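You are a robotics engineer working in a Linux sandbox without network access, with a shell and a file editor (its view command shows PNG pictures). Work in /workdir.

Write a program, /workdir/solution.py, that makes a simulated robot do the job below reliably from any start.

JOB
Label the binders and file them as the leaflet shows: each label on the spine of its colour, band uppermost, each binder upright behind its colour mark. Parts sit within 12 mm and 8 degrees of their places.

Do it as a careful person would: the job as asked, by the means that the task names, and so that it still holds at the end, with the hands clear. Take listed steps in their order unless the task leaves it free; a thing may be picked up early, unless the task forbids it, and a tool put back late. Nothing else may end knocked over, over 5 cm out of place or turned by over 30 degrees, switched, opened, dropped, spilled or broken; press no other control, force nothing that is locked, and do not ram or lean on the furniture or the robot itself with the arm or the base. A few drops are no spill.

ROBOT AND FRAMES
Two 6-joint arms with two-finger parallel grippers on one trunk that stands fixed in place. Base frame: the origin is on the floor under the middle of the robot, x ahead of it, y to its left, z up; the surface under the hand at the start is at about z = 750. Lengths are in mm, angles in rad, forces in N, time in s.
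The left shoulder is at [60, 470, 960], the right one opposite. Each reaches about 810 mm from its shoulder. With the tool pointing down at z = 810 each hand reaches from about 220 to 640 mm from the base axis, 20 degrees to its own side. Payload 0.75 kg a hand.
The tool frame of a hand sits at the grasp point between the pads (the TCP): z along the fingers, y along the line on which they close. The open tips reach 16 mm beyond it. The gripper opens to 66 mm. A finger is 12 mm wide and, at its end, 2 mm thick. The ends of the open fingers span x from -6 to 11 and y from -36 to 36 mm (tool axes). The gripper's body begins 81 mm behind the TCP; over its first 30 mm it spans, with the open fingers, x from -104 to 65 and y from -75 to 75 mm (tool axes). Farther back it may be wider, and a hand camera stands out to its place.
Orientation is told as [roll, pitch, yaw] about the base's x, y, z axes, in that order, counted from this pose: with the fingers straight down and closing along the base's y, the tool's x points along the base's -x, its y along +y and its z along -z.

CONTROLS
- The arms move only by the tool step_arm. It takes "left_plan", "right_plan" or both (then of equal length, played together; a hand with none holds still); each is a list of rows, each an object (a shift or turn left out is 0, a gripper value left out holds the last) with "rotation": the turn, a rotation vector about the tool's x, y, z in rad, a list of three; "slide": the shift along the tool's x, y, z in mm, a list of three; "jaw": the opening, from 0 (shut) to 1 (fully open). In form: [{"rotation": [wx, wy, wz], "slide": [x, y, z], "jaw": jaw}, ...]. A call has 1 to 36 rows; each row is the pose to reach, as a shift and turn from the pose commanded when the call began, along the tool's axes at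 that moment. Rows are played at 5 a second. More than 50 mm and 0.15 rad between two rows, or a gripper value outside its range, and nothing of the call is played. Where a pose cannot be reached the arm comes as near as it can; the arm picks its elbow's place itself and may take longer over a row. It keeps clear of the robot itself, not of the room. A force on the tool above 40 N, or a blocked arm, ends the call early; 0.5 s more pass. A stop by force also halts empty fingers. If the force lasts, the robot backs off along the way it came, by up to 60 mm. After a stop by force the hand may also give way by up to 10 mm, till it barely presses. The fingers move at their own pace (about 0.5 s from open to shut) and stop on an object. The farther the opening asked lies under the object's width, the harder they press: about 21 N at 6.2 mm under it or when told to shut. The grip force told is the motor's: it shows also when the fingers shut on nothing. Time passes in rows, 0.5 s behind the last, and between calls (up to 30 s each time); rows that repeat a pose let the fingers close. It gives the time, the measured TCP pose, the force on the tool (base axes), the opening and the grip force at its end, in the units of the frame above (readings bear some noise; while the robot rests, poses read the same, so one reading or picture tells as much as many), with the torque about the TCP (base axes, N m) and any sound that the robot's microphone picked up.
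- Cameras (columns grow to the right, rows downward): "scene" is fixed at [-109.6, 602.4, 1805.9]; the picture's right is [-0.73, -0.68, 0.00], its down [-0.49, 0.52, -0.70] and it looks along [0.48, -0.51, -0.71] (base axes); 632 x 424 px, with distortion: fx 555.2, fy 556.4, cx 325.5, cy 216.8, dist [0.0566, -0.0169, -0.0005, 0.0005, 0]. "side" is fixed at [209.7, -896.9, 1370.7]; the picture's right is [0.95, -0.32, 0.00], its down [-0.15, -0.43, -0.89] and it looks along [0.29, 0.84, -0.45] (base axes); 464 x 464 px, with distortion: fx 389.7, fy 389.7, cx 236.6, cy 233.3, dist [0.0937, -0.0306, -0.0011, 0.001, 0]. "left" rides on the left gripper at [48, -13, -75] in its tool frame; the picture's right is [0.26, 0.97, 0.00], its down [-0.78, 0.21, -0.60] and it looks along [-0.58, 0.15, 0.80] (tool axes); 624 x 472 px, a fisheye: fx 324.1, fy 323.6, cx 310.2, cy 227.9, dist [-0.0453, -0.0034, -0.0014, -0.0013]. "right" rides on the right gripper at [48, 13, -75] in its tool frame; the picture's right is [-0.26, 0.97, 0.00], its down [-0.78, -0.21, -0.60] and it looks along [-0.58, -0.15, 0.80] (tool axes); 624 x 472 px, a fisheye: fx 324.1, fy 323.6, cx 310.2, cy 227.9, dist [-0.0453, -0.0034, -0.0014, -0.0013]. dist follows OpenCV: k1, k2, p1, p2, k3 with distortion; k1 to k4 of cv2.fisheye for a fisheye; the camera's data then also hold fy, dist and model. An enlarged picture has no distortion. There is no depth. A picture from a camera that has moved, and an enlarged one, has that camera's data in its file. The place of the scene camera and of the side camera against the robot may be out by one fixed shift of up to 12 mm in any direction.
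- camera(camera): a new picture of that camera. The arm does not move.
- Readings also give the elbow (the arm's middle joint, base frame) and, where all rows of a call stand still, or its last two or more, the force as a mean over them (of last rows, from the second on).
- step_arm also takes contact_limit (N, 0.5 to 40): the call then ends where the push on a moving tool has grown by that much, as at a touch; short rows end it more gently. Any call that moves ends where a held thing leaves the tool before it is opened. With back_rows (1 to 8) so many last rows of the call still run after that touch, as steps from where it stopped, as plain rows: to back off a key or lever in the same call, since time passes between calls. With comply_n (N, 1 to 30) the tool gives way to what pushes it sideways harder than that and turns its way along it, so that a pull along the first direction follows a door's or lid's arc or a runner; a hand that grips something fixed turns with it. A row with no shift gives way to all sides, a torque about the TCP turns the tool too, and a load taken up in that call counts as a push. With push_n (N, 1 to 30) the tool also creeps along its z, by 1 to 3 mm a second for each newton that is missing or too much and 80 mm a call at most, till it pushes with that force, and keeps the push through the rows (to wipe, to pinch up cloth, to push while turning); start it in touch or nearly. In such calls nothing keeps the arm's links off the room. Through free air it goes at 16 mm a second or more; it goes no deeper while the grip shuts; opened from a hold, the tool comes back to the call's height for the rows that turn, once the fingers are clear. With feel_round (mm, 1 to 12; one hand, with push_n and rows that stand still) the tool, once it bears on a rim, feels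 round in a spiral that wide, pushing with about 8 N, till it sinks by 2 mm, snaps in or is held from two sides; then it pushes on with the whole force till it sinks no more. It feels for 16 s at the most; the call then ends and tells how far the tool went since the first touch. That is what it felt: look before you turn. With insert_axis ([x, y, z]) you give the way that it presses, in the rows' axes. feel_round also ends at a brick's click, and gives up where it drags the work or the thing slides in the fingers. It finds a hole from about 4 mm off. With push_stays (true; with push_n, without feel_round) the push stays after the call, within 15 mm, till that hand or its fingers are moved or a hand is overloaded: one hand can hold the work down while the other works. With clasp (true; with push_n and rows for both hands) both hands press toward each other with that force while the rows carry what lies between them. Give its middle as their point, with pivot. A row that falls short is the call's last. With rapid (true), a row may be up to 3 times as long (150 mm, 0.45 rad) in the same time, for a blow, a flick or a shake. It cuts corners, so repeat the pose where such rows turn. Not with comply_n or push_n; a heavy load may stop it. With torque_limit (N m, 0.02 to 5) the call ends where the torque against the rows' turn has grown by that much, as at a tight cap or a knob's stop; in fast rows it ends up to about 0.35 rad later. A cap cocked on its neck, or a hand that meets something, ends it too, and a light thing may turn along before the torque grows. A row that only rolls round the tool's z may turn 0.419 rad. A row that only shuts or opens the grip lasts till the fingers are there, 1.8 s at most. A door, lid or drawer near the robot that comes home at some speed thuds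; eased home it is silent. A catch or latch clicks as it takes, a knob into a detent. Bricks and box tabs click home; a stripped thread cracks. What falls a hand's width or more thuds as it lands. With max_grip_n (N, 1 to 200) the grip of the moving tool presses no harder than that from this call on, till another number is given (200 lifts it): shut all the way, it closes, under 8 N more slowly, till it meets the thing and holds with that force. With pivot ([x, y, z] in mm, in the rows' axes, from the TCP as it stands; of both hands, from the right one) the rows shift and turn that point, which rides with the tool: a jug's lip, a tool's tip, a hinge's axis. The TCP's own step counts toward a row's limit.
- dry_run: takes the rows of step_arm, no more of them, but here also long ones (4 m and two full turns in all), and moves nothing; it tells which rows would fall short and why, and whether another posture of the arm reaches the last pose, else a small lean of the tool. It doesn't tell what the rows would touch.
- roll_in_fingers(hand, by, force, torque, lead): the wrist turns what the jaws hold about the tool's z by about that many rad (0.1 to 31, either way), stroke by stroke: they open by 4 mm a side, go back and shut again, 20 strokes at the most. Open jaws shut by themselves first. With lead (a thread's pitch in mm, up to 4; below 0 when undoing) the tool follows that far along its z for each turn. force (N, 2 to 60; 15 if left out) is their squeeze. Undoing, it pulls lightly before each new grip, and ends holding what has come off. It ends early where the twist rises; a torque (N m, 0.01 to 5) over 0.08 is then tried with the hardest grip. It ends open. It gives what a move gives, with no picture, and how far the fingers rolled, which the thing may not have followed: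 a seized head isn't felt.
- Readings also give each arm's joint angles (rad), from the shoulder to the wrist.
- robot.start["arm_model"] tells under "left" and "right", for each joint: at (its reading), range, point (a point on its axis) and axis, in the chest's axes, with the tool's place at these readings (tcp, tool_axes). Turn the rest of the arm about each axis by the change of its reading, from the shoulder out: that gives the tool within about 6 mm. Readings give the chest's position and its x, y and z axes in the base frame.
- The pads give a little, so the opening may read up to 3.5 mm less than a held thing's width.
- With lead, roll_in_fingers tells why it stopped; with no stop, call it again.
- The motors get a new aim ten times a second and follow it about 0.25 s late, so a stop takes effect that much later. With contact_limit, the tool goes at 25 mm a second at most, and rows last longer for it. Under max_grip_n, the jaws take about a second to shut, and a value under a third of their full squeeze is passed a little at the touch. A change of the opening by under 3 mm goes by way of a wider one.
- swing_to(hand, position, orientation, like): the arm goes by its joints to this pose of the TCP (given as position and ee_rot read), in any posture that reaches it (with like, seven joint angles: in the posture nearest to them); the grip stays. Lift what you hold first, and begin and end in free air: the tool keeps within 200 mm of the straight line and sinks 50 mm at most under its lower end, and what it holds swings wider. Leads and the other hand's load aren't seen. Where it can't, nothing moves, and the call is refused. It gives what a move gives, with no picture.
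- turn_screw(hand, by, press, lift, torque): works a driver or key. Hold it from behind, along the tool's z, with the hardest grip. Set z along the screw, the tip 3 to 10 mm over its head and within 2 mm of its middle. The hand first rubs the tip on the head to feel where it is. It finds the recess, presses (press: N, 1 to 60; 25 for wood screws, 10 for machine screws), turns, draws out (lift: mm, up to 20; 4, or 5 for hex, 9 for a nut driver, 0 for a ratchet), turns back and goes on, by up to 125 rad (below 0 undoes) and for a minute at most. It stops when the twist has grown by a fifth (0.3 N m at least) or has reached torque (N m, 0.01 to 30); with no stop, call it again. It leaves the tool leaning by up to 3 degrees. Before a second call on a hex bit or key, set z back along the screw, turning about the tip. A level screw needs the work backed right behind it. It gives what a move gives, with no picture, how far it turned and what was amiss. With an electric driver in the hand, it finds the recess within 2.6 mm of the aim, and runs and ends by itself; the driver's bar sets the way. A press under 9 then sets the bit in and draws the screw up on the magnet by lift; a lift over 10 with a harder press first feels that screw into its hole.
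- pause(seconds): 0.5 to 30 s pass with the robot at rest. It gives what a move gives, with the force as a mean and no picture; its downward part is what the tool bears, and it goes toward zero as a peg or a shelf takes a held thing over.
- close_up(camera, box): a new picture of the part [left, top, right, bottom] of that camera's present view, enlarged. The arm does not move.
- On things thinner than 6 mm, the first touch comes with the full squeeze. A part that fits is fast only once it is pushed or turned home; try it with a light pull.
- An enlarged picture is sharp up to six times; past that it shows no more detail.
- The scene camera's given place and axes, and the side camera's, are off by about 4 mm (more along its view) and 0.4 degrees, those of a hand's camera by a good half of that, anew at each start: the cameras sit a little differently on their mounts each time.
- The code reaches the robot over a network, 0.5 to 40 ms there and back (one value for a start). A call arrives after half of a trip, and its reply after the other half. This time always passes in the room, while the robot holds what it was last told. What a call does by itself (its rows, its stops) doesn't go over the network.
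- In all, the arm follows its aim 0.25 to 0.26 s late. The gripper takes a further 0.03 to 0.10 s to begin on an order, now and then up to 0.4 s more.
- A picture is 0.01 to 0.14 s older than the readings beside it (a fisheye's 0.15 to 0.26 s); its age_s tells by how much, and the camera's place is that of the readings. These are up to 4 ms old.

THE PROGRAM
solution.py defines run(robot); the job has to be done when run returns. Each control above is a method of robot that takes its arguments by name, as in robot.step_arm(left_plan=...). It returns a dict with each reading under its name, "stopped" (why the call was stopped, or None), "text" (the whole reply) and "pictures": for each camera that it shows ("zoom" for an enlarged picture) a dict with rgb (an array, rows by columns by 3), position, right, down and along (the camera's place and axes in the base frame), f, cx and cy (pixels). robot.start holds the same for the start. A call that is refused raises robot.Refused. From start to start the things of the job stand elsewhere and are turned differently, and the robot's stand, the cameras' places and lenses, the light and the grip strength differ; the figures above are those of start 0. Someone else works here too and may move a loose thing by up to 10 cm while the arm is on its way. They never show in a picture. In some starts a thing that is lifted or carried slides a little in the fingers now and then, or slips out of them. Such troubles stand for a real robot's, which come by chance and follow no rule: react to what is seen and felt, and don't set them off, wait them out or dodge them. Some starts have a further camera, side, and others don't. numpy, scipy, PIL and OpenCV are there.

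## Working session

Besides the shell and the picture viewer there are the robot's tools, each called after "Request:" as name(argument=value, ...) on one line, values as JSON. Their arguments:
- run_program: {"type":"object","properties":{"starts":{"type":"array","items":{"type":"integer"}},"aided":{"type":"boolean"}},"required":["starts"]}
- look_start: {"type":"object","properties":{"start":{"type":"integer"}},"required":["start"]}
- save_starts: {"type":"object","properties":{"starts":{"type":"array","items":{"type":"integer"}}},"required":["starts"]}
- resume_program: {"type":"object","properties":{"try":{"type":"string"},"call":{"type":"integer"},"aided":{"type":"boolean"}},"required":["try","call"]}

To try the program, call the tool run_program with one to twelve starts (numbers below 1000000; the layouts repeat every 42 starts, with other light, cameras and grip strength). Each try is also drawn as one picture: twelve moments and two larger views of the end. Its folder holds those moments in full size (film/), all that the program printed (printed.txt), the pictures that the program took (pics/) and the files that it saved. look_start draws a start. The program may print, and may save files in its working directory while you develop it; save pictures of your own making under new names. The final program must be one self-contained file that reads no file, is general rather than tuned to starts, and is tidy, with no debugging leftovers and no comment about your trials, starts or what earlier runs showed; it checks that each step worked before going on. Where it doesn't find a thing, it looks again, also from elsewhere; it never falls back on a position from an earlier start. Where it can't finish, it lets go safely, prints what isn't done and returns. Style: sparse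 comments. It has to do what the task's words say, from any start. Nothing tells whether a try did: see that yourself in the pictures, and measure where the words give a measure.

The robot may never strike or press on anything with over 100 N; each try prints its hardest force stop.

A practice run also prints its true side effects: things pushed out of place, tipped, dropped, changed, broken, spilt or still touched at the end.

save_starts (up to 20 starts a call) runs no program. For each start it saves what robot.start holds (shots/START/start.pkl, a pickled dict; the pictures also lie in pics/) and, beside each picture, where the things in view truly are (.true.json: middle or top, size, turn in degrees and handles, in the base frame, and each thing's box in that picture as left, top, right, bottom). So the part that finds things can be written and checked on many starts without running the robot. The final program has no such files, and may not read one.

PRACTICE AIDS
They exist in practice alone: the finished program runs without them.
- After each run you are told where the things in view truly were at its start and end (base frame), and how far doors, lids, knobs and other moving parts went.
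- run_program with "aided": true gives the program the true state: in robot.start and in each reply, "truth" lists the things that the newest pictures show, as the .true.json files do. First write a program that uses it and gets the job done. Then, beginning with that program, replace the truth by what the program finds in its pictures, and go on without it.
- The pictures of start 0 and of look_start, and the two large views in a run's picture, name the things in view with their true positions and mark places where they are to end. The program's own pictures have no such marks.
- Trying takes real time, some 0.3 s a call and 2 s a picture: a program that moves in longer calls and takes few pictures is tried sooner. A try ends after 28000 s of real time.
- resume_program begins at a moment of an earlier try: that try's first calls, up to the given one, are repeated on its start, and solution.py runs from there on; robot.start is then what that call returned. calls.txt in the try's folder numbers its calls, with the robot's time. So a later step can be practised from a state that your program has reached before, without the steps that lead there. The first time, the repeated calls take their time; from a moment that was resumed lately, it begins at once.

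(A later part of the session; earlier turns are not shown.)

```bash
cd /workdir; cat src/30_vision.py src/40_things.py src/45_search.py
```

```text
# ------------------------------------------------------------------- vision

MOUNT = {'left': pose(Rotation.from_rotvec(np.radians([-31.14, -23.97, 72.44])).as_matrix(), (47.7, -12.65, -75.5)),
         'right': pose(Rotation.from_rotvec(np.radians([-25.67, -33.35, 100.81])).as_matrix(), (47.7, 12.65, -75.5))}
TINTS = {'red': (40, 40, 24), 'orange': (54, 45, 57), 'yellow': (70, 55, 98), 'green': (48, 33, 153),
         'blue': (40, 46, 285), 'purple': (37, 44, 304), 'liner': (82, 38, 106)}
LAB = {name: np.array([light, chroma * np.cos(np.radians(hue)), chroma * np.sin(np.radians(hue))])
       for name, (light, chroma, hue) in TINTS.items()}
LAB['white'] = np.array([88.0, 0, 0])
BRIGHTER = X
FINGER = np.array([(8.2, 0, 15.3), (-0.7, 0, 15.3), (-27.4, 8.5, -45), (8.2, 5.6, 15.3), (16.6, 21.7, -25)])


def sample(image, pixels):
    shape, n = pixels.shape[:-1], pixels.size // 2
    padded = np.zeros((-(-n // 1000) * 1000, 2), 'f4')
    padded[:n] = pixels.reshape(-1, 2)
    values = cv2.remap(image, padded.reshape(-1, 1000, 2), None, cv2.INTER_LINEAR)
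    return values.reshape(len(padded), -1)[:n].reshape(shape + image.shape[2:])


def edge(a, b, outward, change, step=4.0, facing=(0, 0, 0)):
    """Samples of a line: place, direction, outward side, colour change outward, side it is seen from."""
    a, b = np.array(a, float), np.array(b, float)
    n = max(1, round(norm(b - a) / step))
    places = a + (np.arange(n)[:, None] + 0.5) / n * (b - a)
    return np.c_[places, np.tile(np.r_[(b - a) / norm(b - a), outward, change / norm(change), facing], (n, 1))]


def moved(T, edges):
    out = edges.copy()
    out[:, :3] = apply(T, edges[:, :3])
    for k in (3, 6, 12):
        out[:, k:k + 3] = edges[:, k:k + 3] @ T[:3, :3].T
    return out


def patch(xs, ys, zs, kind=None, weight=0):
    """Points at which a kind of colour is expected or, with a negative weight, not expected."""
    points = np.stack(np.meshgrid(xs, ys, zs), -1).reshape(-1, 3).astype(float)
    return points, kind, weight


def box(T, low, high):
    low, high = np.array(low, float), np.array(high, float)
    return T @ shift(*(low + high) / 2), (high - low) / 2


def pierce(start, way, half):
    """Where rays enter a box about the origin (infinite where they miss it), and along which axis."""
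    near, far = (-np.copysign(half, way) - start) / way, (np.copysign(half, way) - start) / way
    depth = near.max(-1)
    return np.where(np.maximum(depth, 0) < far.min(-1), depth, np.inf), near.argmax(-1)


def free_depth(eye, ways, boxes):
    depths = [pierce(apply(inv(T), eye), ways @ T[:3, :3] + 1e-9, half)[0] for T, half in boxes]
    return np.min(depths + [np.full(len(ways), np.inf)], 0)


def hidden(eye, points, boxes):
    return free_depth(eye, points - eye, boxes) < 1


class View:
    """A picture of a hand camera; points are given in the camera's frame."""

    def __init__(self, picture):
        self.lens = picture
        self.lab = cv2.GaussianBlur(cv2.cvtColor(picture['rgb'].astype('f4') / 255, cv2.COLOR_RGB2Lab), (0, 0), 0.7)
        self.clear = np.zeros(self.lab.shape[:2], 'u1')
        cv2.circle(self.clear, (int(picture['cx']), int(picture['cy'])), 305, 1, -1)
        self.clear[:4] = self.clear[-4:] = self.clear[:, :4] = self.clear[:, -4:] = 0

    def project(self, points):
        x, y, z = np.moveaxis(points, -1, 0)
        r = np.hypot(x, y) + 1e-9
        angle, k = np.minimum(np.arctan2(r, z), 1.4), self.lens['dist']
        a2 = angle * angle
        scale = angle * (1 + a2 * (k[0] + a2 * (k[1] + a2 * (k[2] + a2 * k[3])))) / r
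        return np.stack([self.lens['f'] * x * scale + self.lens['cx'], self.lens['fy'] * y * scale + self.lens['cy']], -1)

    def rays(self, pixels):
        angles = np.linspace(0, 1.4, 200)
        radii = (self.project(np.c_[np.sin(angles), 0 * angles, np.cos(angles)])[:, 0] - self.lens['cx']) / self.lens['f']
        off = (pixels - (self.lens['cx'], self.lens['cy'])) / (self.lens['f'], self.lens['fy']) + 1e-9
        angle = np.interp(norm(off, axis=1), radii, angles)
        return np.c_[off * (np.sin(angle) / norm(off, axis=1))[:, None], np.cos(angle)]

    def cover(self, corners):
        """Leaves out what lies behind a convex body."""
        i, j = np.triu_indices(len(corners), 1)
        pixels = self.project(np.linspace(corners[i], corners[j], 9).reshape(-1, 3))
        hull = cv2.convexHull(pixels.round().astype('i4'))
        cv2.fillConvexPoly(self.clear, hull, 0)
        cv2.polylines(self.clear, [hull], True, 0, 9)

    def cover_fingers(self, mount, opening):
        for side in (1, -1):
            for part in (np.vstack([FINGER, (17, 4, -25), (-27, 27, -45)]),
                         np.array([(x, y, z) for x, z in ((17, -33), (24, -46), (28, -66), (-26, -45), (-26, -68))
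                                   for y in (7, 30)], float)):
                self.cover(apply(inv(mount), (part + (0, opening / 2, 0)) * (1, side, 1)))

    def likeness(self, kind):
        light, a, b = np.moveaxis(self.lab, -1, 0)
        chroma = np.hypot(a, b)
        if kind == 'dark':
            usual = np.percentile(light[self.clear > 0], 75)
            return np.clip((0.68 - light / usual) / 0.2, 0, 1) * np.clip((18 - chroma) / 6, 0, 1)
        off = wrap(np.arctan2(b, a) - np.radians(TINTS[kind][2]))
        width = np.radians({'blue': 13, 'purple': 13, 'green': 28}.get(kind, 20))
        return np.clip((chroma - 11) / 9, 0, 1) * np.exp(-(off / width) ** 4)

    def search(self, camera, patches, guesses, grain, keep=4):
        """The best few of many places (x, y, z, yaw) of a level thing, each refined, by its colours."""
        distance = np.median(norm(guesses[:, :3] - camera[:3, 3], axis=1))
        signs = {kind: ((2 * self.likeness(kind) - 1) * self.clear).astype('f4') for _, kind, _ in patches}
        random = np.random.default_rng(0)

        def score(places, blur):
            maps = {k: cv2.GaussianBlur(m, (0, 0), max(0.6, blur * self.lens['f'] / distance)) for k, m in signs.items()}
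            T = np.tile(np.eye(4, dtype='f4'), (len(places), 1, 1))
            T[:, :3, :3], T[:, :3, 3] = rot(2, places[:, 3]), places[:, :3]
            T = inv(camera).astype('f4') @ T
            return sum(weight * sample(maps[kind], self.project(apply(T, points).astype('f4'))).mean(1)
                       for points, kind, weight in patches)

        scores, best = np.concatenate([score(part, grain / 3) for part in np.array_split(guesses, len(guesses) // 8000 + 1)]), []
        for _ in range(keep):
            best.append(guesses[np.argmax(scores)])
            near = norm(guesses[:, :2] - best[-1][:2], axis=1) < 2.1 * grain
            scores[near & (np.abs(wrap(guesses[:, 3] - best[-1][3])) < 0.5)] = -9
        best = np.array(best)
        for spread in grain * 0.6 ** np.arange(1, 6):
            tries = best[:, None] + random.normal(size=(keep, 150, 4)) * spread * [1, 1, 0.6, 0.01]
            tries[:, 0] = best
            scores = score(tries.reshape(-1, 4), spread / 3).reshape(keep, -1)
            best = tries[np.arange(keep), scores.argmax(1)]
        return best[np.argsort(-scores.max(1))]

    def shows(self, T, edges):
        points = apply(T, edges[:, :3])
        return (sample(self.clear, self.project(points)) > 0) & (((edges[:, 12:] @ T[:3, :3].T) * points).sum(1) <= 0)

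    def trace(self, T, edges, reach):
        """Where each edge sample shows: pixels, normals, which are in view and which were found."""
        points = apply(T, edges[:, :3])
        pixels = self.project(points)
        along, outward = (self.project(points + 0.2 * edges[:, k:k + 3] @ T[:3, :3].T) - pixels for k in (3, 6))
        normals = along[:, ::-1] * (-1, 1) / (norm(along, axis=1)[:, None] + 1e-9)
        normals *= np.sign((normals * outward).sum(1))[:, None]
        steps = np.arange(-reach - 1.5, reach + 1.6, 0.5)
        lines = pixels[:, None] + steps[:, None] * normals[:, None]
        colours = sample(self.lab, lines)
        change = colours[:, 4:] - colours[:, :-4]
        match = (change * edges[:, None, 9:12]).sum(2)
        match *= np.clip(1.6 * match / (norm(change, axis=2) + 1e-6), 0, 1) * sample(self.clear, lines[:, 2:-2])
        steps = steps[2:-2]
        peak = np.argmax((np.sqrt(np.maximum(match, 0)) * np.exp(-0.5 * (steps / reach) ** 2))[:, 1:-1], 1) + 1
        before, top, after = (match[np.arange(len(peak)), peak + k] for k in (-1, 0, 1))
        offset = steps[peak] + 0.25 * np.clip((before - after) / np.minimum(before - 2 * top + after, -1e-6), -2, 2)
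        shown = self.shows(T, edges)
        return pixels + offset[:, None] * normals, normals, shown, shown & (top > 2.5)

    def fit(self, edges, place, spread, reaches=(14, 8, 4, 3)):
        """Fits the numbers x, of covariance spread about 0, for which place(x) lays the edges on the picture."""
        x, prior = np.zeros(len(spread)), inv(spread)
        nudges = np.diag(np.sqrt(np.diag(spread))) * 1e-3
        for reach in reaches:
            targets, normals, shown, found = self.trace(place(x), edges, reach)

            def misses(values):
                return ((targets - self.project(apply(place(values), edges[:, :3]))) * normals).sum(1)

            for width in (reach / 1.5, reach / 3, reach / 4):
                miss = misses(x)
                slope = np.stack([(miss - misses(x + n)) / n.sum() for n in nudges], 1)
                weights = found / (1 + (miss / width) ** 2) ** 2 / 6
                information = slope.T @ (slope * weights[:, None]) + prior
                x = x + np.linalg.solve(information, slope.T @ (weights * miss) - prior @ x)
        agree = found & (np.abs(misses(x)) < 1.3)
        return Fit(x, inv(information), shown, agree)


class Fit:
    def __init__(self, x, spread, shown, agree):
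        self.x, self.spread, self.shown, self.agree = x, spread, shown, agree
        self.count = int(agree.sum())
        self.share = self.count / max(1, shown.sum())


def nudged(x):
    return pose(Rotation.from_rotvec(x[3:6]).as_matrix(), x[:3])


def finger_edges(opening):
    front, back, root, outer, flank = FINGER + (0, opening / 2, 0)
    return np.vstack([edge(a * mirror, b * mirror, np.multiply(out, mirror), BRIGHTER, step)
                      for mirror in ((1, 1, 1), (1, -1, 1))
                      for a, b, out, step in ((front, back, Z, 0.7), (back, root, -X, 3), (outer, flank, X, 1.5))])


# ------------------------------------------------------------------- things
# Label: x toward its band. Block: x like the labels', origin in the middle of its top.
# Binder: x toward its top, z out of the spine, origin in the middle of the spine.
# Holder: slots side by side along x, marks toward -y, origin on the table.

LEAFLET_MARKS = ('red', 'blue', 'yellow', 'green', 'purple', 'orange')
BLOCK_TOP, SORTER_TOP, STAND_TOP, UPRIGHT_TOP = 810.3, 926.0, 918.0, 972.0
LABEL_ON_SPINE = 39.3
BINDER_CORNERS = np.array([(x, y, z) for x in (-111, 111) for y in (-12, 12) for z in (-168, 0)], float)
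LABEL_CORNERS = np.array([(x, y, 0) for x in (-33, 33) for y in (-9, 9)], float)
TOP_EDGE = pose(rot(1, np.pi / 2), (111, 0, -84))
UPRIGHT = inv(TOP_EDGE)
MIDDLE = shift(z=-84)
HALF_TURNS = [np.diag([*signs, 1.0]) for signs in ((1, 1, 1), (-1, -1, 1), (1, -1, -1), (-1, 1, -1))]
TWINS = MIDDLE @ np.array(HALF_TURNS) @ inv(MIDDLE)
SPINE, TOP, FORE, BOTTOM = range(4)
DEPTHS = (168, 222, 168, 222)
RIMS = [MIDDLE @ pose(rot(1, rim * np.pi / 2)) @ shift(z=DEPTHS[rim] / 2) for rim in range(4)]
DIVIDER = np.array([(-92, 38), (-48, 42), (-23, 50), (-6.5, 62), (4, 80), (23, 140), (31, 167), (39, 183),
                    (52, 190), (92, 190)], float)


def outline(x0, x1, y0, y1, change, sides='-x +x -y +y', step=3.0, trim=2):
    lines = {'-x': ((x0, y0 + trim, 0), (x0, y1 - trim, 0), -X), '+x': ((x1, y0 + trim, 0), (x1, y1 - trim, 0), X),
             '-y': ((x0 + trim, y0, 0), (x1 - trim, y0, 0), -Y), '+y': ((x0 + trim, y1, 0), (x1 - trim, y1, 0), Y)}
    return np.vstack([edge(*lines[side], change, step) for side in sides.split()])


def label_place(k):
    return shift(-25.3, (k - 2.5) * 36.3)


BANDS = np.array([label_place(k) @ shift(24) for k in range(6)])
MARKS = np.array([pose(rot(0, np.pi / 2), ((k - 2.5) * 37, -92, 22)) for k in range(6)])


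def field_edges(colour, step=3.0):
    return outline(-31.8, 15, -7.7, 7.7, LAB[colour] - LAB['white'] - 15 * BRIGHTER, step=step, trim=1.5)


def label_edges(colour):
    return np.vstack([field_edges(colour), outline(15, 33, -9, 9, LAB['liner'] - LAB[colour], '+x -y +y')])


def block_edges(labels):
    paler = np.array([-0.5, 0.3, -1])
    parts = [outline(-32, 32, -114, 114, paler, '+x -y +y', 5)]
    parts += [edge((-32, y - 6, 0), (-32, y + 6, 0), -X, paler - BRIGHTER, 3) for y in np.arange(-3, 4) * 36.3]
    return np.vstack(parts + [moved(label_place(k), label_edges(colour)) for colour, k in labels.items()])


def block_patches(labels):
    gaps, rows = np.arange(-3, 4) * 36.3, (np.arange(6) - 2.5) * 36.3
    parts = [patch([-22, -5], gaps, 0, 'liner', 1), patch(20, np.arange(-105, 106, 30), 0, 'liner', 1),
             patch([-42, 42], gaps, 0, 'liner', -0.7), patch([-20, 0, 20], [-124, 124], 0, 'liner', -0.4),
             patch(-32.5, gaps, -35, 'dark', 0.4)]
    taken = rows[list(labels.values())] if labels else rows
    return parts + [patch([-26, -16], taken, 0, 'liner', -0.1 * len(taken))]


def circle(T, radius, change, n):
    return np.vstack([moved(T @ flat(0, 0, 0, angle), edge((radius, -1, 0), (radius, 1, 0), X, change))
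                      for angle in np.arange(n) * 2 * np.pi / n])


def spine_marks(colour, labelled):
    parts = [outline(x - 0.6, x + 0.6, -6, 6, LAB[colour] - LAB['white'], '-x +x', 2, 1) for x in (2.3, 76.4)[:2 - 2 * labelled]]
    return np.vstack(parts + [circle(shift(-71), 7, LAB[colour] - LAB['white'], 16), circle(shift(-71), 4.8, BRIGHTER, 16)])


def binder_edges(colour, eye, depth=168, labelled=False):
    """The outline of the coloured faces that show from the eye, down to a depth behind the spine, and the spine's marks."""
    paler = -LAB[colour] * (0, 1, 1)
    parts = [np.zeros((0, 15))]
    if eye[2] > 0:
        parts += [spine_marks(colour, labelled), outline(-111, 111, -11, 11, paler, '-x +x', 2)]
    for side in (1, -1):
        y, shows = 11 * side, eye[1] * side > 11
        if shows != (eye[2] > 0):
            parts.append(edge((-109, y, 0), (109, y, 0), side * Y + Z * shows, paler))
        if shows and depth > 160:
            parts.append(edge((-109, y, -168), (109, y, -168), -Z, paler, 6))
        for end in (1, -1):
            if eye[0] * end > 111:
                parts.append(edge((111 * end, y, -2), (111 * end, y, 2 - depth), end * X if shows else side * Y, paler))
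            elif shows:
                parts.append(edge((111 * end, y, -2), (111 * end, y, 2 - depth), end * X, paler, 6))
    return np.vstack(parts)


def top_edges(colour, eye, rims=False):
    """What shows of a binder's top, from its middle: the pages sunk between the covers, and the rim of the spine."""
    tint = LAB[colour] * (0, 1, 1)
    parts = [edge((x, -7, -4), (x, 7, -4), np.sign(x) * X, -BRIGHTER, 2) for x in (-74, 76)]
    for side in (1, -1):
        z = 0 if eye[1] * side > 8.8 else -4
        parts.append(edge((-70, 8.8 * side, z), (70, 8.8 * side, z), -side * Y, LAB['white'] - LAB[colour]))
        if rims and eye[1] * side < 11:
            parts.append(edge((-82, 11 * side, 0), (82, 11 * side, 0), side * Y, -tint))
    if eye[0] > -84:
        parts.append(edge((-84, -10, 0), (-84, 10, 0), -X, -tint, 2))
    return np.vstack(parts)


def upright_edges(colour, eye):
    return np.vstack([moved(UPRIGHT, binder_edges(colour, apply(TOP_EDGE, eye), labelled=True)), top_edges(colour, eye)])


def page_edges(colour, eye, rim):
    """Where the pages meet the covers, if the eye sees into this rim."""
    _, y, z = apply(inv(RIMS[rim]), eye)
    half, sunk = DEPTHS[rim - 1] / 2 - 14, 8 if rim == FORE else 4
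    return [moved(RIMS[rim] @ shift(0, 8.8 * side, -sunk * (y * side < 8.8)),
                  edge(-half * X, half * X, -side * Y, LAB['white'] - LAB[colour]))
            for side in (1, -1) if abs(y) * sunk < 13 * z]


def whole_edges(colour, eye, labelled):
    """A binder from any side: its outline, and the pages between its covers."""
    edges = binder_edges(colour, eye, labelled=labelled)
    for rim in (TOP, FORE, BOTTOM):
        if apply(inv(RIMS[rim]), eye)[2] > 0:
            near_rim = (apply(inv(RIMS[rim]), edges[:, :3])[:, 2] > -0.5) & (edges[:, 1] * eye[1] > 121)
            edges = np.vstack([edges[~near_rim], *page_edges(colour, eye, rim)])
    return edges


def telling_edges(colour, eye, labelled):
    """What tells a binder's sides apart: the rivets in its back, the marks on its spine and the pages at its fore edge."""
    parts = [np.zeros((0, 15))] + [edges[::3] for edges in page_edges(colour, eye, FORE)]
    if eye[1] > 0.4 * norm(eye):
        parts += [circle(pose(rot(0, -np.pi / 2), (x, 11, -30)), 2.7, LAB[colour] * (0, 1, 1), 8) for x in (-40, 40)]
    if eye[2] > 0.4 * norm(eye):
        parts.append(spine_marks(colour, labelled))
    return np.vstack(parts)


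def spine_patches(colour):
    return [patch([-102, -90, -55, -40, -25, -10, 90, 102], [-6, 6], 0, colour, 1), patch(-71, 0, 0, colour, -0.4),
            patch(np.arange(-90, 91, 30), [-19, 19], 0, colour, -0.6), patch([-120, 120], [-5, 5], 0, colour, -0.4)]


def upright_patches(colour):
    along = np.arange(-70, 71, 20)
    return [patch(along, 0, [-40, -110, -180], colour, 1), patch(along, 0, [-250, 40], colour, -0.5),
            patch([-105, 105], 0, [-40, -110, -180], colour, -0.5)]


def binder_box(T, grow=0.0):
    return box(T, np.array([-111, -11, -168]) - grow, np.array([111, 11, 0]) + grow)


def slot_place(k):
    return pose(np.array([Z, -X, -Y]).T, ((k - 2.5) * 37, -84, 117))


def holder_edges():
    parts = []
    for k in range(7):
        for side in (-1, 1):
            x = (k - 3) * 37 + 1.5 * side
            outer = abs(x) > 112
            for (y0, z0), (y1, z1) in zip(DIVIDER, DIVIDER[1:]):
                parts.append(edge((x, y0, z0), (x, y1, z1), side * X, BRIGHTER * (1 if outer else -1),
                                  4 if outer else 8, -side * X * outer))
    for y, z in ((-92, 38), (92, 190)):
        out = np.sign(y) * Y
        parts.append(edge((-110, y, z), (110, y, z), out, BRIGHTER, 4, -out))
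        parts.append(edge((-110, y, 0), (110, y, 0), -Z, BRIGHTER, 6, out))
    for side in (-1, 1):
        parts.append(edge((112.5 * side, -90, 0), (112.5 * side, 90, 0), -Z, BRIGHTER, 6, side * X))
    return np.vstack(parts)


def holder_boxes(T):
    return [box(T, (-112.5, y, 0), (112.5, 92, z)) for y, z in ((-92, 48), (-23, 80), (4, 140), (23, 190))]


def holder_cores(T):
    return [box(T, (-110, 42, 2), (110, 90, 180)), box(T, (-110, 20, 2), (110, 90, 115)), box(T, (-110, -90, 2), (110, 90, 33))]


def holder_patches():
    """Its body is dark; just outside its outline, the part of each side that faces away is not."""
    rim = [(x, y, z) for x in (-105, 105) for y, z in DIVIDER[[0, 1, 3, 5, 8, 9]] * (0.92, 0.93)]
    body = rim + [(x, y, z) for x in (-100, -50, 0, 50, 100) for y, z in ((-84, 30), (84, 180), (84, 8), (0, 60))]
    beyond = [(x * 1.2, y, z) for x, y, z in rim] + [(x, y, z) for x in (-100, -50, 0, 50, 100) for y, z in ((-112, 40), (108, 195))]
    beyond += [(x, y, 0) for x in (-130, 130) for y in (-80, 0, 80)] + [(x, y, 0) for x in (-90, 0, 90) for y in (-110, 110)]
    return [(np.array(body, float), 'dark', 1), (np.array(beyond, float), 'dark', -0.75)]


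# ---------------------------------------------------- search in any position

class Silhouette:
    """Rays of one picture in and round the patches of a binder's colour; signs tell how well each has that colour."""

    def __init__(self, view, camera, colour, blockers, alike=()):
        likeness = cv2.GaussianBlur(view.likeness(colour), (0, 0), 2)
        patches = cv2.morphologyEx((likeness * view.clear > 0.5).astype('u1'), cv2.MORPH_OPEN, np.ones((9, 9)))
        near = (cv2.distanceTransform(1 - patches, cv2.DIST_L2, 3) < 45) & (view.clear > 0)
        rows, columns = np.nonzero(near)
        picks = np.random.default_rng(0).permutation(len(rows))[:700]
        rows, columns = rows[picks], columns[picks]
        self.eye, self.ways = camera[:3, 3], view.rays(np.c_[columns, rows]) @ camera[:3, :3].T
        self.depths = free_depth(self.eye, self.ways, blockers)
        self.signs = (2 * likeness[rows, columns] - 1) * np.isinf(free_depth(self.eye, self.ways, alike))
        self.seeds = self.ways[(patches[rows, columns] > 0) & (self.signs > 0) & (self.ways[:, 2] < -0.3)]
        self.weight = near.sum() / max(1, len(rows)) / view.lens['f'] ** 2

    def score(self, middles):
        """The area in which binders with these middles would show their colour and do, less that in which they don't."""
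        R = middles[:, :3, :3].astype('f4')
        start = ((self.eye - middles[:, None, :3, 3]) @ R).astype('f4')
        ways = self.ways.astype('f4') @ R + np.float32(1e-9)
        depth, axis = pierce(start, ways, np.float32([111, 11, 84]))
        coloured = (depth < self.depths) & ((axis == 1) | ((axis == 2) & (ways[..., 2] < 0)))
        return self.weight * (coloured @ self.signs)


def half_height(R):
    return np.abs(R[..., 2, :3]) @ (111, 11, 84)


def search_binder(sights, boxes, keep=8):
    """Likely poses of a binder, however it lies, best first."""
    random, n = np.random.default_rng(0), 5000
    sights = [sight for sight in sights if len(sight.seeds) > 15]
    if not sights:
        return []

    def score(T):
        raised = np.minimum(T[:, 2, 3] - half_height(T) - TABLE, 30)
        sunk = np.maximum(-6 - gaps(apply(T @ inv(MIDDLE), BINDER_BALLS[:, :3]), 8, boxes).min(1), 0)
        shown = sum(np.concatenate([sight.score(part) for part in np.array_split(T, len(T) // 500 + 1)]) for sight in sights)
        return shown - np.abs(shown) * (raised / 600 + sunk / 60)

    tilt = np.choose(random.integers(0, 5, n), [0, np.pi / 2, -np.pi / 2, *random.uniform(-np.pi / 2, np.pi / 2, (2, n))])
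    spin = random.integers(0, 4, n) * np.pi / 2 + random.normal(size=n) * 0.5 * (random.random(n) < 0.25)
    T = np.tile(np.eye(4), (n, 1, 1))
    T[:, :3, :3] = rot(2, random.uniform(-np.pi, np.pi, n)) @ rot(0, tilt) @ rot(1, spin)
    heights = TABLE + half_height(T) + random.uniform(0, 220, n) * (random.random(n) < 0.3)
    for k, sight in enumerate(sights):
        part = slice(k, n, len(sights))
        ways = sight.seeds[random.integers(0, len(sight.seeds), (len(T[part]), 2))].sum(1)
        T[part, :3, 3] = sight.eye + ways * ((heights[part] - sight.eye[2]) / ways[:, 2])[:, None]
    scores = score(T)
    for spread, count in zip(0.72 ** np.arange(11), (60, 40, 30, 20, 20, 14, 14, keep, keep, keep, keep)):
        T = T[np.argsort(-scores)[:count]]
        if count == 20:
            T = np.array([T[k] @ S for k in range(5) for S in HALF_TURNS] + list(T[5:]))
        tries = np.repeat(T[:, None], 40, 1)
        noise = random.normal(size=(len(T), 39, 6)) * (random.random((len(T), 39, 6)) < 0.6) * spread
        tries[:, 1:, :3, :3] = Rotation.from_rotvec(0.25 * noise[..., :3].reshape(-1, 3)).as_matrix().reshape(-1, 39, 3, 3) @ T[:, None, :3, :3]
        tries[:, 1:, :3, 3] += 30 * noise[..., 3:]
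        tries[..., 2, 3] = np.maximum(tries[..., 2, 3], TABLE + half_height(tries))
        scores = score(tries.reshape(-1, 4, 4)).reshape(len(T), -1)
        T, scores = tries[np.arange(len(T)), scores.argmax(1)], scores.max(1)
    DBG('   search', *np.sort(-scores * 1000).round())
    return list(T[np.argsort(-scores)] @ inv(MIDDLE))
```

```bash
cd /workdir; cat src/50_plan.py src/70_job.py
```

```text
# ----------------------------------------------------------------- planning

FINGER_BALLS = np.array([(3.5, 2, 11, 5), (2, 6, -2, 9), (0, 11, -18, 14), (-2, 17, -38, 20), (-2, 18, -62, 25)], float)
HAND_BALLS = np.array([(x, y, -93, 17) for x in (-22, 6) for y in (-60, -30, 0, 30, 60)]
                      + [(43, -12, -83, 25), (43, 12, -83, 25), (-60, 0, -122, 28), (-92, 0, -122, 28),
                         (0, 0, -125, 38), (0, 0, -160, 38), (0, 0, -200, 42)], float)
BINDER_BALLS = np.array([(x, 0, z, 12) for x in np.linspace(-103, 103, 8) for z in np.linspace(-160, -8, 6)])
ROOM = [box(np.eye(4), *span) for span in (
    ((-500, -1500, 0), (1500, 1500, TABLE)),
    ((-300, -650, 0), (182, 650, 835)),
    ((0, 410, 0), (125, 530, 1000)), ((0, -530, 0), (125, -410, 1000)),
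    ((650, -320, 0), (1500, 900, 1040)), ((780, -320, 0), (1500, 900, 1200)),
    ((380, 560, 0), (1500, 1200, 830)),
    ((640, -1200, 0), (1500, -320, 900)), ((300, -1200, 0), (1500, -640, 900)), ((720, -1200, 0), (1500, -640, 1200)))]


def balls(arm, q, opening, load=None, fingers=True):
    """Balls that cover the forearm, the hand and the binder that it holds."""
    elbow, T = chain(arm.side, q)[0], arm.fk(q)
    wrist = T[:, :3, 3] - HAND * T[:, :3, 2]
    local = [HAND_BALLS]
    if fingers:
        local += [(FINGER_BALLS + (0, opening / 2, 0, 0)) * (1, s, 1, 1) for s in (1, -1)]
    if load is not None:
        local.append(np.c_[apply(load, BINDER_BALLS[:, :3]), BINDER_BALLS[:, 3]])
    local = np.vstack(local)
    forearm = elbow[:, None] + (wrist - elbow)[:, None] * np.linspace(0.3, 0.85, 4)[:, None]
    return np.concatenate([apply(T, local[:, :3]), forearm], 1), np.r_[local[:, 3], [40] * 4]


def gaps(centres, radii, boxes):
    out = []
    for T, half in boxes:
        beyond = np.abs((centres - T[:3, 3]) @ T[:3, :3]) - half
        out.append((norm(np.maximum(beyond, 0), axis=-1) + np.minimum(beyond.max(-1), 0) - radii).min(-1))
    return np.stack(out, -1)


def comfort(arm, poses, boxes, opening=30, load=None, fingers=True):
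    """Above 0 where the arm can go through the poses, and the higher the more room it has."""
    q = arm.ik(poses)
    room = min(slack(q).min() / 0.35, (q[:, 4].min() - 0.25) / 0.3)
    if room < 0 or (len(q) > 1 and np.abs(np.diff(q, axis=0)).max() > 2.5):
        return min(room, -0.01)
    return min(room, gaps(*balls(arm, q, opening, load, fingers), boxes).min() / 25, 1.0)


def lever(arm, poses):
    """How far the held binder's middle is out from under the grip."""
    return norm((poses[:, :3, :3] @ apply(arm.load, (0, 0, -84)))[:, :2], axis=1)


def route(arm, goal, boxes, margin=28):
    """Joint angles that lead clear of the boxes to the goal, with a carried binder hanging from the grip."""
    ends = np.array([arm.q, goal])
    end_poses = arm.fk(ends)

    def measures(q):
        room = gaps(*balls(arm, q, arm.opening, arm.load), boxes)
        return room if arm.load is None else np.c_[room, margin + max(45, lever(arm, end_poses).min() + 10) - lever(arm, arm.fk(q))]

    at_ends = measures(ends)

    def free(q):
        away = norm(arm.fk(q)[:, None, :3, 3] - end_poses[:, :3, 3], axis=2) + 60 * np.abs(q[:, None] - ends).max(2)
        needed = np.minimum(margin, (at_ends - 3 + margin / 190 * np.maximum(away[..., None] - 20, 0)).min(1))
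        return (measures(q) >= needed).all(1)

    def shortest(nodes, neighbours, known):
        cost = (np.abs(nodes[:, None] - nodes) * (2.5, 2.2, 1.8, 1, 1.2, 1)).max(2) + 0.05
        linked = cost.argsort(1).argsort(1) <= neighbours
        cost *= linked | linked.T
        for (a, b), passable in known.items():
            cost[a, b] = cost[b, a] = cost[a, b] * passable
        for _ in range(600):
            before, way = dijkstra(cost, indices=0, return_predecessors=True)[1], [1]
            if before[1] < 0:
                return None
            while way[0]:
                way.insert(0, before[way[0]])
            for a, b in zip(way, way[1:]):
                if (a, b) not in known:
                    known[a, b] = free(np.linspace(nodes[a], nodes[b], int(np.abs(nodes[b] - nodes[a]).max() / 0.04) + 2)).all()
                    cost[a, b] = cost[b, a] = cost[a, b] * known[a, b]
            if all(known[pair] for pair in zip(way, way[1:])):
                return nodes[way[1:]]
        return None

    random, known = np.random.default_rng(1), {}
    q = arm.ik([shift(-back, 0, up) @ T for T in end_poses for up in (0, 50, 100, 160) for back in (0, 60, 130) if up or back])
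    nodes = np.vstack([ends, q[(slack(q) > 0.1) & free(q)]])
    for scatter in (15, 50, 90, 130, 170, 170):
        way = shortest(nodes, max(16, 40 - len(nodes)), known)
        if way is not None:
            return shortest(np.vstack([ends, way[:-1]]), len(way), {}) if len(way) > 1 else way
        t = np.clip(random.uniform(-0.2, 1.2, (600, 1)), 0, 1)
        T = arm.fk(ends[0] + t * (ends[1] - ends[0]))
        T[:300, :3, :3] = rot(2, random.normal(size=300) * scatter / 70) @ end_poses[(t[:300, 0] > 0.5).astype(int), :3, :3]
        T[:, :3, 3] += (random.normal(size=(600, 3)) * (0.7, 0.7, 0.8) + (-0.2, 0, 0.8)) * (scatter + 35)
        q = arm.ik(T)
        q = q[slack(q) > 0.1]
        nodes = np.vstack([nodes, random.permutation(q[free(q)])[:80]])
    if margin > 10:
        return route(arm, goal, boxes, margin - 9)
    raise NoWay(f'the {arm.side} arm finds no free way')


def viewpoint(arm, points, boxes, distance, avoid, seed, slant):
    """A tool pose from which the open hand's camera sees the points, away from the given places."""
    random, middle, n = np.random.default_rng(seed), points.mean(0), 1500
    toward = np.c_[random.normal(size=(n, 2)) * (0.4 - 0.3 * norm(slant)), -np.ones(n)] + random.choice([-1, 1], (n, 1)) * slant
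    toward /= norm(toward, axis=1)[:, None]
    across = np.cross(toward, rot(2, random.uniform(-np.pi, np.pi, n))[:, 0])
    across /= norm(across, axis=1)[:, None]
    T = np.tile(np.eye(4), (n, 1, 1))
    T[:, :3, :3] = np.stack([np.cross(across, toward), across, toward], -1) @ rot(1, random.uniform(0.15, 0.45, n))
    T[:, :3, 3] = middle - toward * distance * random.uniform(0.9, 1.15, (n, 1)) - T[:, :3, :3] @ arm.mount[:3, 3]
    q = arm.ik(T)
    usable = (slack(q) > 0.15) & (q[:, 4] > 0.4) & (gaps(*balls(arm, q, 66), boxes).min(1) > 30)
    T, q = T[usable], q[usable]
    if not len(T):
        raise Trouble(f'the {arm.side} hand finds no place to look from')
    view = arm.blank_view(arm.widest or arm.opening)
    shown = sample(view.clear, view.project(apply(inv(T @ arm.mount), points))).mean(1)
    score = shown - 0.08 * np.abs(q - arm.q).max(1)
    for k, tool in enumerate(T):
        score[k] -= hidden(apply(tool, arm.mount[:3, 3]), points[::4], boxes[len(ROOM):]).mean()
    for place in avoid:
        score += np.minimum(norm(T[:, :2, 3] - place[:2, 3], axis=1), 0.7 * distance) / distance
    return T[np.argmax(score)]


def viewpoint_with_load(arm, near, edges, blockers, boxes, avoid, seed):
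    """A tool pose close to near from which many of the edges show past the held binder."""
    random, n = np.random.default_rng(seed), 2500
    spread = np.linspace(0, 1.3, n)[:, None] * (random.normal(size=(n, 6)) + (0, 0, 0, -0.6, 0, 0.5))
    T = np.tile(near, (n, 1, 1))
    T[:, :3, :3] = Rotation.from_rotvec(spread[:, :3] * (0.2, 0.2, 0)).as_matrix() @ rot(2, spread[:, 2] * 1.2) @ near[:3, :3]
    T[:, :3, 3] += spread[:, 3:] * (120, 120, 60)
    q = arm.ik(T)
    usable = (slack(q) > 0.1) & (q[:, 4] > 0.3) & (lever(arm, T) < max(40, lever(arm, near[None])[0]))
    usable[usable] = gaps(*balls(arm, q[usable], arm.opening, arm.load), boxes).min(1) > 25
    T, q = np.concatenate([near[None], T[usable][:400]]), np.vstack([arm.ik(near), q[usable][:400]])
    view = arm.blank_view(arm.opening)
    counts = np.array([(view.shows(inv(camera), edges) & ~hidden(camera[:3, 3], edges[:, :3], blockers)).sum()
                       for camera in T @ arm.mount])
    to_near, from_here = ((np.abs(q - end) * (1.5, 1, 0.7, 1, 1, 0.6)).max(1) for end in (q[0], arm.q))
    score = np.minimum(counts / 65, 1) - 0.45 * to_near - 0.25 * from_here
    for place in avoid:
        score += np.minimum(norm(T[:, :3, 3] - place[:3, 3], axis=1), 120) / 120
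    best = np.argmax(score); DBG('  look past', usable.sum(), 3 * counts[0], 3 * counts[best], T[best, :3, 3] - near[:3, 3], np.degrees(q[best] - q[0]))
    return T[np.argmax(score)]


TIP = shift(-3.7, 0, -15.3)


def lifted(T, height):
    return shift(z=height) @ T


def backed(T, distance):
    return T @ shift(z=-distance)


def spine_grip(lean):
    return grasp((0, 0, -23), lean) @ TIP


def label_grip(lean):
    return grasp((-19, 0, -4.5), lean) @ TIP


def tipped(binder, angle):
    """A binder on the table, turned from spine up toward upright about its lower hole-end corner."""
    return binder @ shift(-111, 0, -168) @ pose(rot(1, -angle)) @ shift(111, 0, 168)


def raised(binder, rim):
    """Poses of a flat binder on its way up to standing with this rim uppermost."""
    foot = binder @ RIMS[rim] @ HALF_TURNS[int(binder[2, 1] < 0)] @ shift(0, -11, -DEPTHS[rim])
    return np.array([foot @ pose(rot(0, -angle)) @ inv(foot) @ binder for angle in np.radians(np.arange(0, 91, 4.5))])


def clasping(binder, rim, end, lean, spin, off):
    """Poses of the open hand that keep the end of its lower pad this far off a binder's side while it is raised."""
    outward = end * (binder @ RIMS[rim])[:3, 0]
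    spot = apply(RIMS[rim], (end * DEPTHS[rim - 1] / 2, 0, -20))
    R = rot(2, np.arctan2(outward[1], outward[0])) @ rot(1, lean) @ rot(2, spin) @ DOWN
    lower = -np.sign(R[2, 1])
    away = outward * off if off > 0 else R[:, 1] * lower * off
    return np.array([pose(R, apply(T, spot) + away - 3 * share * Z) @ TIP @ shift(y=-33 * lower)
                     for T, share in zip(raised(binder, rim), np.linspace(0, 1, 21))])


ENTRIES = ([(-98, 92), (-80, 48)], [(-84, 142), (-60, 87), (-40, 50)], [(-14, 209), (-14, 127), (-14, 52)])


def entry_poses(holder, k, entry):
    return [holder @ shift(0, y, z) @ slot_place(k) for y, z in entry + [(3, 48), (3, 17), (1, 8), (0, -1)]]


def top_grips(alongs, leans, depth):
    """Grips on a binder's top edge that keep the hand's body off it."""
    grips = [TOP_EDGE @ grasp((along, 0, -depth(lean)), lean, flip) @ TIP
             for along in alongs for lean in np.radians(leans) for flip in (False, True)]
    return [G for G in grips if gaps(apply(G, HAND_BALLS[:, :3]), HAND_BALLS[:, 3], [binder_box(np.eye(4))]) > 6]


def bulge(G):
    """How far the fingers' flanks stand out from a binder's middle plane, where its neighbour would be."""
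    flanks = np.linspace([(8.2, 5.6, 15.3), (-0.7, 5.6, 15.3)], [(21, 30, -45), (-31, 30, -53)], 40).reshape(-1, 3)
    x, _, z = apply(G, flanks * (1, 0, 1)).T
    return 11 + flanks[(x < 113) & (np.abs(z + 84) < 86), 1].max()


def best_of(options):
    """Of (room, cost, ...) tuples, the cheapest one among those with room enough."""
    return max(options, key=lambda option: min(option[0], 0.7) - option[1])


def by_cost(costs, things):
    return ((costs[k], things[k]) for k in np.argsort(costs, kind='stable'))


def first_good(options):
    """As best_of, for options that come cheapest first."""
    best = next(options)
    for option in options:
        if min(best[0], 0.7) - best[1] >= 0.7 - option[1]:
            break
        best = best_of([best, option])
    return best


def binder_room(T, boxes):
    return gaps(apply(T, BINDER_BALLS[:, :3]), BINDER_BALLS[:, 3], boxes[1:]).min() / 25


TIPPING_GRIPS = top_grips([-45], [20, 35, 50], lambda lean: 28)
FILING_GRIPS = [G for G in top_grips([0, -22, 22, -45, 45], range(-60, 61, 15), lambda lean: 23 * np.cos(lean) + 1) if bulge(G) < 33]
WALL_GRIPS = {side: [flat(111 * side, 12, 50, np.pi / 2) @ grasp((0, 0, 0), lean, flip) @ TIP
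                     for lean in (0.6, 0.8, 1.0) for flip in (False, True)] for side in (1, -1)}
TIPPING = np.radians([0, 12, 24, 36, 48])


# ------------------------------------------------------------------ choices
# Of hand, grip and place; each gives (room, cost, ...).

class Planner(Scene):

    def spine_choice(self, colour, station):
        boxes, binder = self.obstacles((colour,)), self.binders[colour]
        inward = -binder[:3, 0] * np.sign(binder[0, 0])
        exits = [[lifted(binder, 60), shift(*inward * back + 190 * Z) @ binder] for back in (40, 110, 180)]
        options = []
        for k, way in enumerate(exits if in_sorter(binder) else [[lifted(binder, 40)]]):
            for lean in (0.15, 0.3, 0.45, 0.6):
                for arm in (self.left, self.right)[:1 + (binder[1, 3] < 0)]:
                    room = min(comfort(arm, poses @ spine_grip(lean), boxes, 36, fingers=False)
                               for poses in ([binder, *way], [station, lifted(station, 70)]))
                    options.append((room, 0.2 * abs(lean - 0.3) + 0.02 * k, arm, spine_grip(lean), way))
        return best_of(options)

    def label_choice(self, colour, station):
        boxes = self.obstacles((colour,))
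        options = []
        for arm in self.arms.values():
            for lean in np.radians([8, 15, 22, 30, 37]):
                source = self.block @ label_place(self.labels[colour]) @ label_grip(lean)
                target = station @ shift(LABEL_ON_SPINE) @ label_grip(lean)
                room = min(comfort(arm, [source, lifted(source, 45)], boxes + [binder_box(station)], fingers=False),
                           comfort(arm, [target, lifted(target, 50)], boxes))
                options.append((room, 0.3 * abs(lean - 0.3) + 0.02 * (arm is self.left), arm, label_grip(lean)))
        return best_of(options)

    def press_choice(self, colour, station):
        place, boxes = station @ shift(LABEL_ON_SPINE), self.obstacles((colour,))
        return best_of((comfort(self.right, [place @ G, lifted(place @ G, 60)], boxes), 0.1 * apart(self.right.pose, place @ G)[1], G)
                       for G in (grasp((0, 0, 0), 0, flip) @ TIP for flip in (False, True)))

    def tipping_choice(self, colour, station):
        boxes = self.obstacles((colour,))
        room = min(binder_room(T, boxes) for T in (station, tipped(station, TIPPING[-1])))
        return best_of((min(room, comfort(self.right, [backed(station @ G, 60)] + [tipped(station, a) @ G for a in TIPPING] + [lifted(tipped(station, TIPPING[-1]) @ G, 35)], boxes, 40)),
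                        0.2 * abs(G[2, 2] + 0.57) + 0.05 * (G[2, 0] < 0), G) for G in TIPPING_GRIPS)

    def station_room(self, colour, station, *more):
        """How well the work that is left can be done on a binder that stands spine up here."""
        room = 1
        for choice in (self.tipping_choice, *more, *[self.press_choice] * (colour not in self.stuck),
                       *[self.label_choice] * (colour in self.labels)):
            if room > 0:
                room = min(room, choice(colour, station)[0])
        return room

    def station_choice(self, colour):
        places = grid([250, 280, 320], np.arange(-140, 21, 40), STAND_TOP, np.radians([-95, -78, -60]))
        return first_good((self.station_room(colour, flat(*place), self.spine_choice), cost, flat(*place))
                          for cost, place in by_cost(np.hypot(places[:, 0] - 255, places[:, 1] + 60) / 1000, places))

    def badly_placed(self, colour):
        room = self.station_room(colour, self.binders[colour])
        return room < 0.1 and self.station_choice(colour)[0] > room + 0.4

    def filing_choice(self, colour, holder):
        boxes = self.obstacles((colour, 'holder', *self.filed))
        filled = [box(holder, (-112, -90, 0), (112, 90, 213))]
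        ways = [np.array(entry_poses(holder, self.marks[colour], entry)) for entry in ENTRIES]
        clear = []
        for way in ways:
            front = apply(way[:2], BINDER_BALLS[:, :3]).reshape(-1, 3)
            front = front[apply(inv(holder), front)[:, 1] < -100]
            clear.append(gaps(front, 12, boxes[1:]).min() / 25 if len(front) else 1)
        pairs = [(k, G) for k in range(len(ENTRIES)) for G in FILING_GRIPS]
        ahead = apply(inv(np.array([ways[k][0] @ G for k, G in pairs]) @ self.right.mount), [apply(holder, (0, 0, 100))])[:, 0]
        costs = 0.25 * np.maximum(np.arccos(ahead[:, 2] / norm(ahead, axis=1)) - 0.5, 0)
        costs += [0.04 * k + abs(G[2, 3] + 84) / 500 + 0.15 * abs(G[2, 2]) for k, G in pairs]
        return first_good((min(clear[k], comfort(self.right, [*ways[k] @ G, backed(ways[k][-1] @ G, 45)], boxes + filled, fingers=False)),
                           cost, G, ENTRIES[k]) for cost, (k, G) in by_cost(costs, pairs))

    def drag_choice(self, target):
        """How to hold the holder's near wall, to draw it over the table to the target."""
        boxes = self.obstacles(('holder', *self.filed))
        own = holder_boxes(np.eye(4)) + [binder_box(slot_place(self.marks[colour])) for colour in self.filed]
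        feet = np.array([(x, y, 30) for x in (-112, 0, 112) for y in (-92, 0, 92)])
        way = np.array([self.holder] + line_of_poses(self.holder, target, 40, 0.2))
        free = gaps(apply(way, feet), 0, boxes[1:])
        clear = 1 if (free >= np.minimum(np.minimum(free[0], free[-1] if self.home is not None else 15), 15) - 2).all() else -1
        return best_of((min(clear, (gaps(apply(G, HAND_BALLS[:, :3]), HAND_BALLS[:, 3], own).min() + 8) / 25,
                            comfort(self.right, np.concatenate([backed(way[:1] @ G, 55), way @ G, backed(way[-1:] @ G, 55)]), boxes, 24)),
                        0.1 * abs(G[2, 2] + 0.7), G) for G in WALL_GRIPS[self.near_side])

    def pull_choice(self, colours):
        """Where to draw the holder so that the right hand reaches the slots of these colours."""
        axis, straight = self.holder[:3, 0] * self.near_side, (SHOULDER['right'] - self.holder[:3, 3]) * (1, 1, 0)

        def option(far, way):
            target = shift(*way * far / norm(way)) @ self.holder
            room = self.drag_choice(target)[0]
            for colour in colours:
                if room > 0:
                    room = min(room, self.filing_choice(colour, target)[0])
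            return room, far / 400, target

        return first_good(option(far, way) for far in range(30, 220, 15) for way in (axis, axis + straight / norm(straight), straight))

    def top_room(self, colour, place, G):
        return comfort(self.right, [lifted(place @ G, 40), place @ G, backed(place @ G, 60)], self.obstacles((colour,)), 40)

    def upright_choice(self, colour, first):
        """Where to set the binder down upright from the first grip, to take it up with the one for filing."""
        second, entry = self.filing_choice(colour, self.holder)[2:]
        before_slot = self.right.ik(entry_poses(self.holder, self.marks[colour], entry)[0] @ second)
        places = np.array([flat(*place) @ UPRIGHT for place in
                           grid([260, 310, 370], np.arange(-320, -39, 56), UPRIGHT_TOP, np.radians(np.arange(-180, 180, 20)))])
        travel = 1.5 * np.abs(self.right.ik(places @ second) - before_slot).max(1)
        travel += np.abs(self.right.ik(places @ first) - self.right.ik(self.binders[colour] @ first)).max(1)
        boxes = self.obstacles((colour,))
        return first_good((min(binder_room(T, boxes), self.top_room(colour, T, first), self.top_room(colour, T, second)), cost, T)
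                          for cost, T in by_cost(travel / 12, places))

    def free_places(self, arm):
        """Where the held binder can be stood on the table, nearest first."""
        held, boxes = arm.pose @ arm.load, self.obstacles()
        frame, height = (np.eye(4), STAND_TOP) if held[2, 2] > held[2, 0] else (UPRIGHT, UPRIGHT_TOP)
        now = held @ inv(frame)
        places = np.array([flat(*place) @ frame for place in around(level(now, height), 280, 35, 1.2, 0.4)])
        for _, T in by_cost(np.abs(arm.ik(places @ inv(arm.load)) - arm.q).sum(1), places):
            if binder_room(T, boxes) > 1 and comfort(arm, [lifted(T, 35) @ inv(arm.load), backed(T @ inv(arm.load), 60)], boxes) > 0.4:
                yield T

    def clasp_choice(self, colour, binder, rim, arm):
        """How this hand presses on its side of a flat binder."""
        boxes = self.obstacles((colour,))
        end = np.sign((binder @ RIMS[rim])[1, 0] * SHOULDER[arm.side][1])
        ways = [(end, lean, spin) for lean in (0.65, 0.5, 0.85) for spin in np.radians([70, 110, -70, -110, 50, 130, -50, -130])]

        def room(way):
            poses = clasping(binder, rim, *way, 10)[::5]
            return comfort(arm, np.concatenate([lifted(poses[:1], 50), poses]), boxes, 66, fingers=False)

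        return first_good((room(way), k / 150, way) for k, way in enumerate(ways))

    def raising_choice(self, colour, binder):
        """Which rim of a flat binder the two hands bring up."""
        boxes, options = self.obstacles((colour,)), []
        for rim in (SPINE, TOP):
            room = min(abs((binder @ RIMS[rim])[1, 0]) * 4 - 2, *(binder_room(T, boxes) + 0.2 for T in raised(binder, rim)[::5]))
            for arm in self.arms.values():
                if room > 0:
                    room = min(room, self.clasp_choice(colour, binder, rim, arm)[0])
            options.append((room, 0.2 * ((rim == TOP) != (colour in self.stuck)), rim))
        return best_of(options)
```

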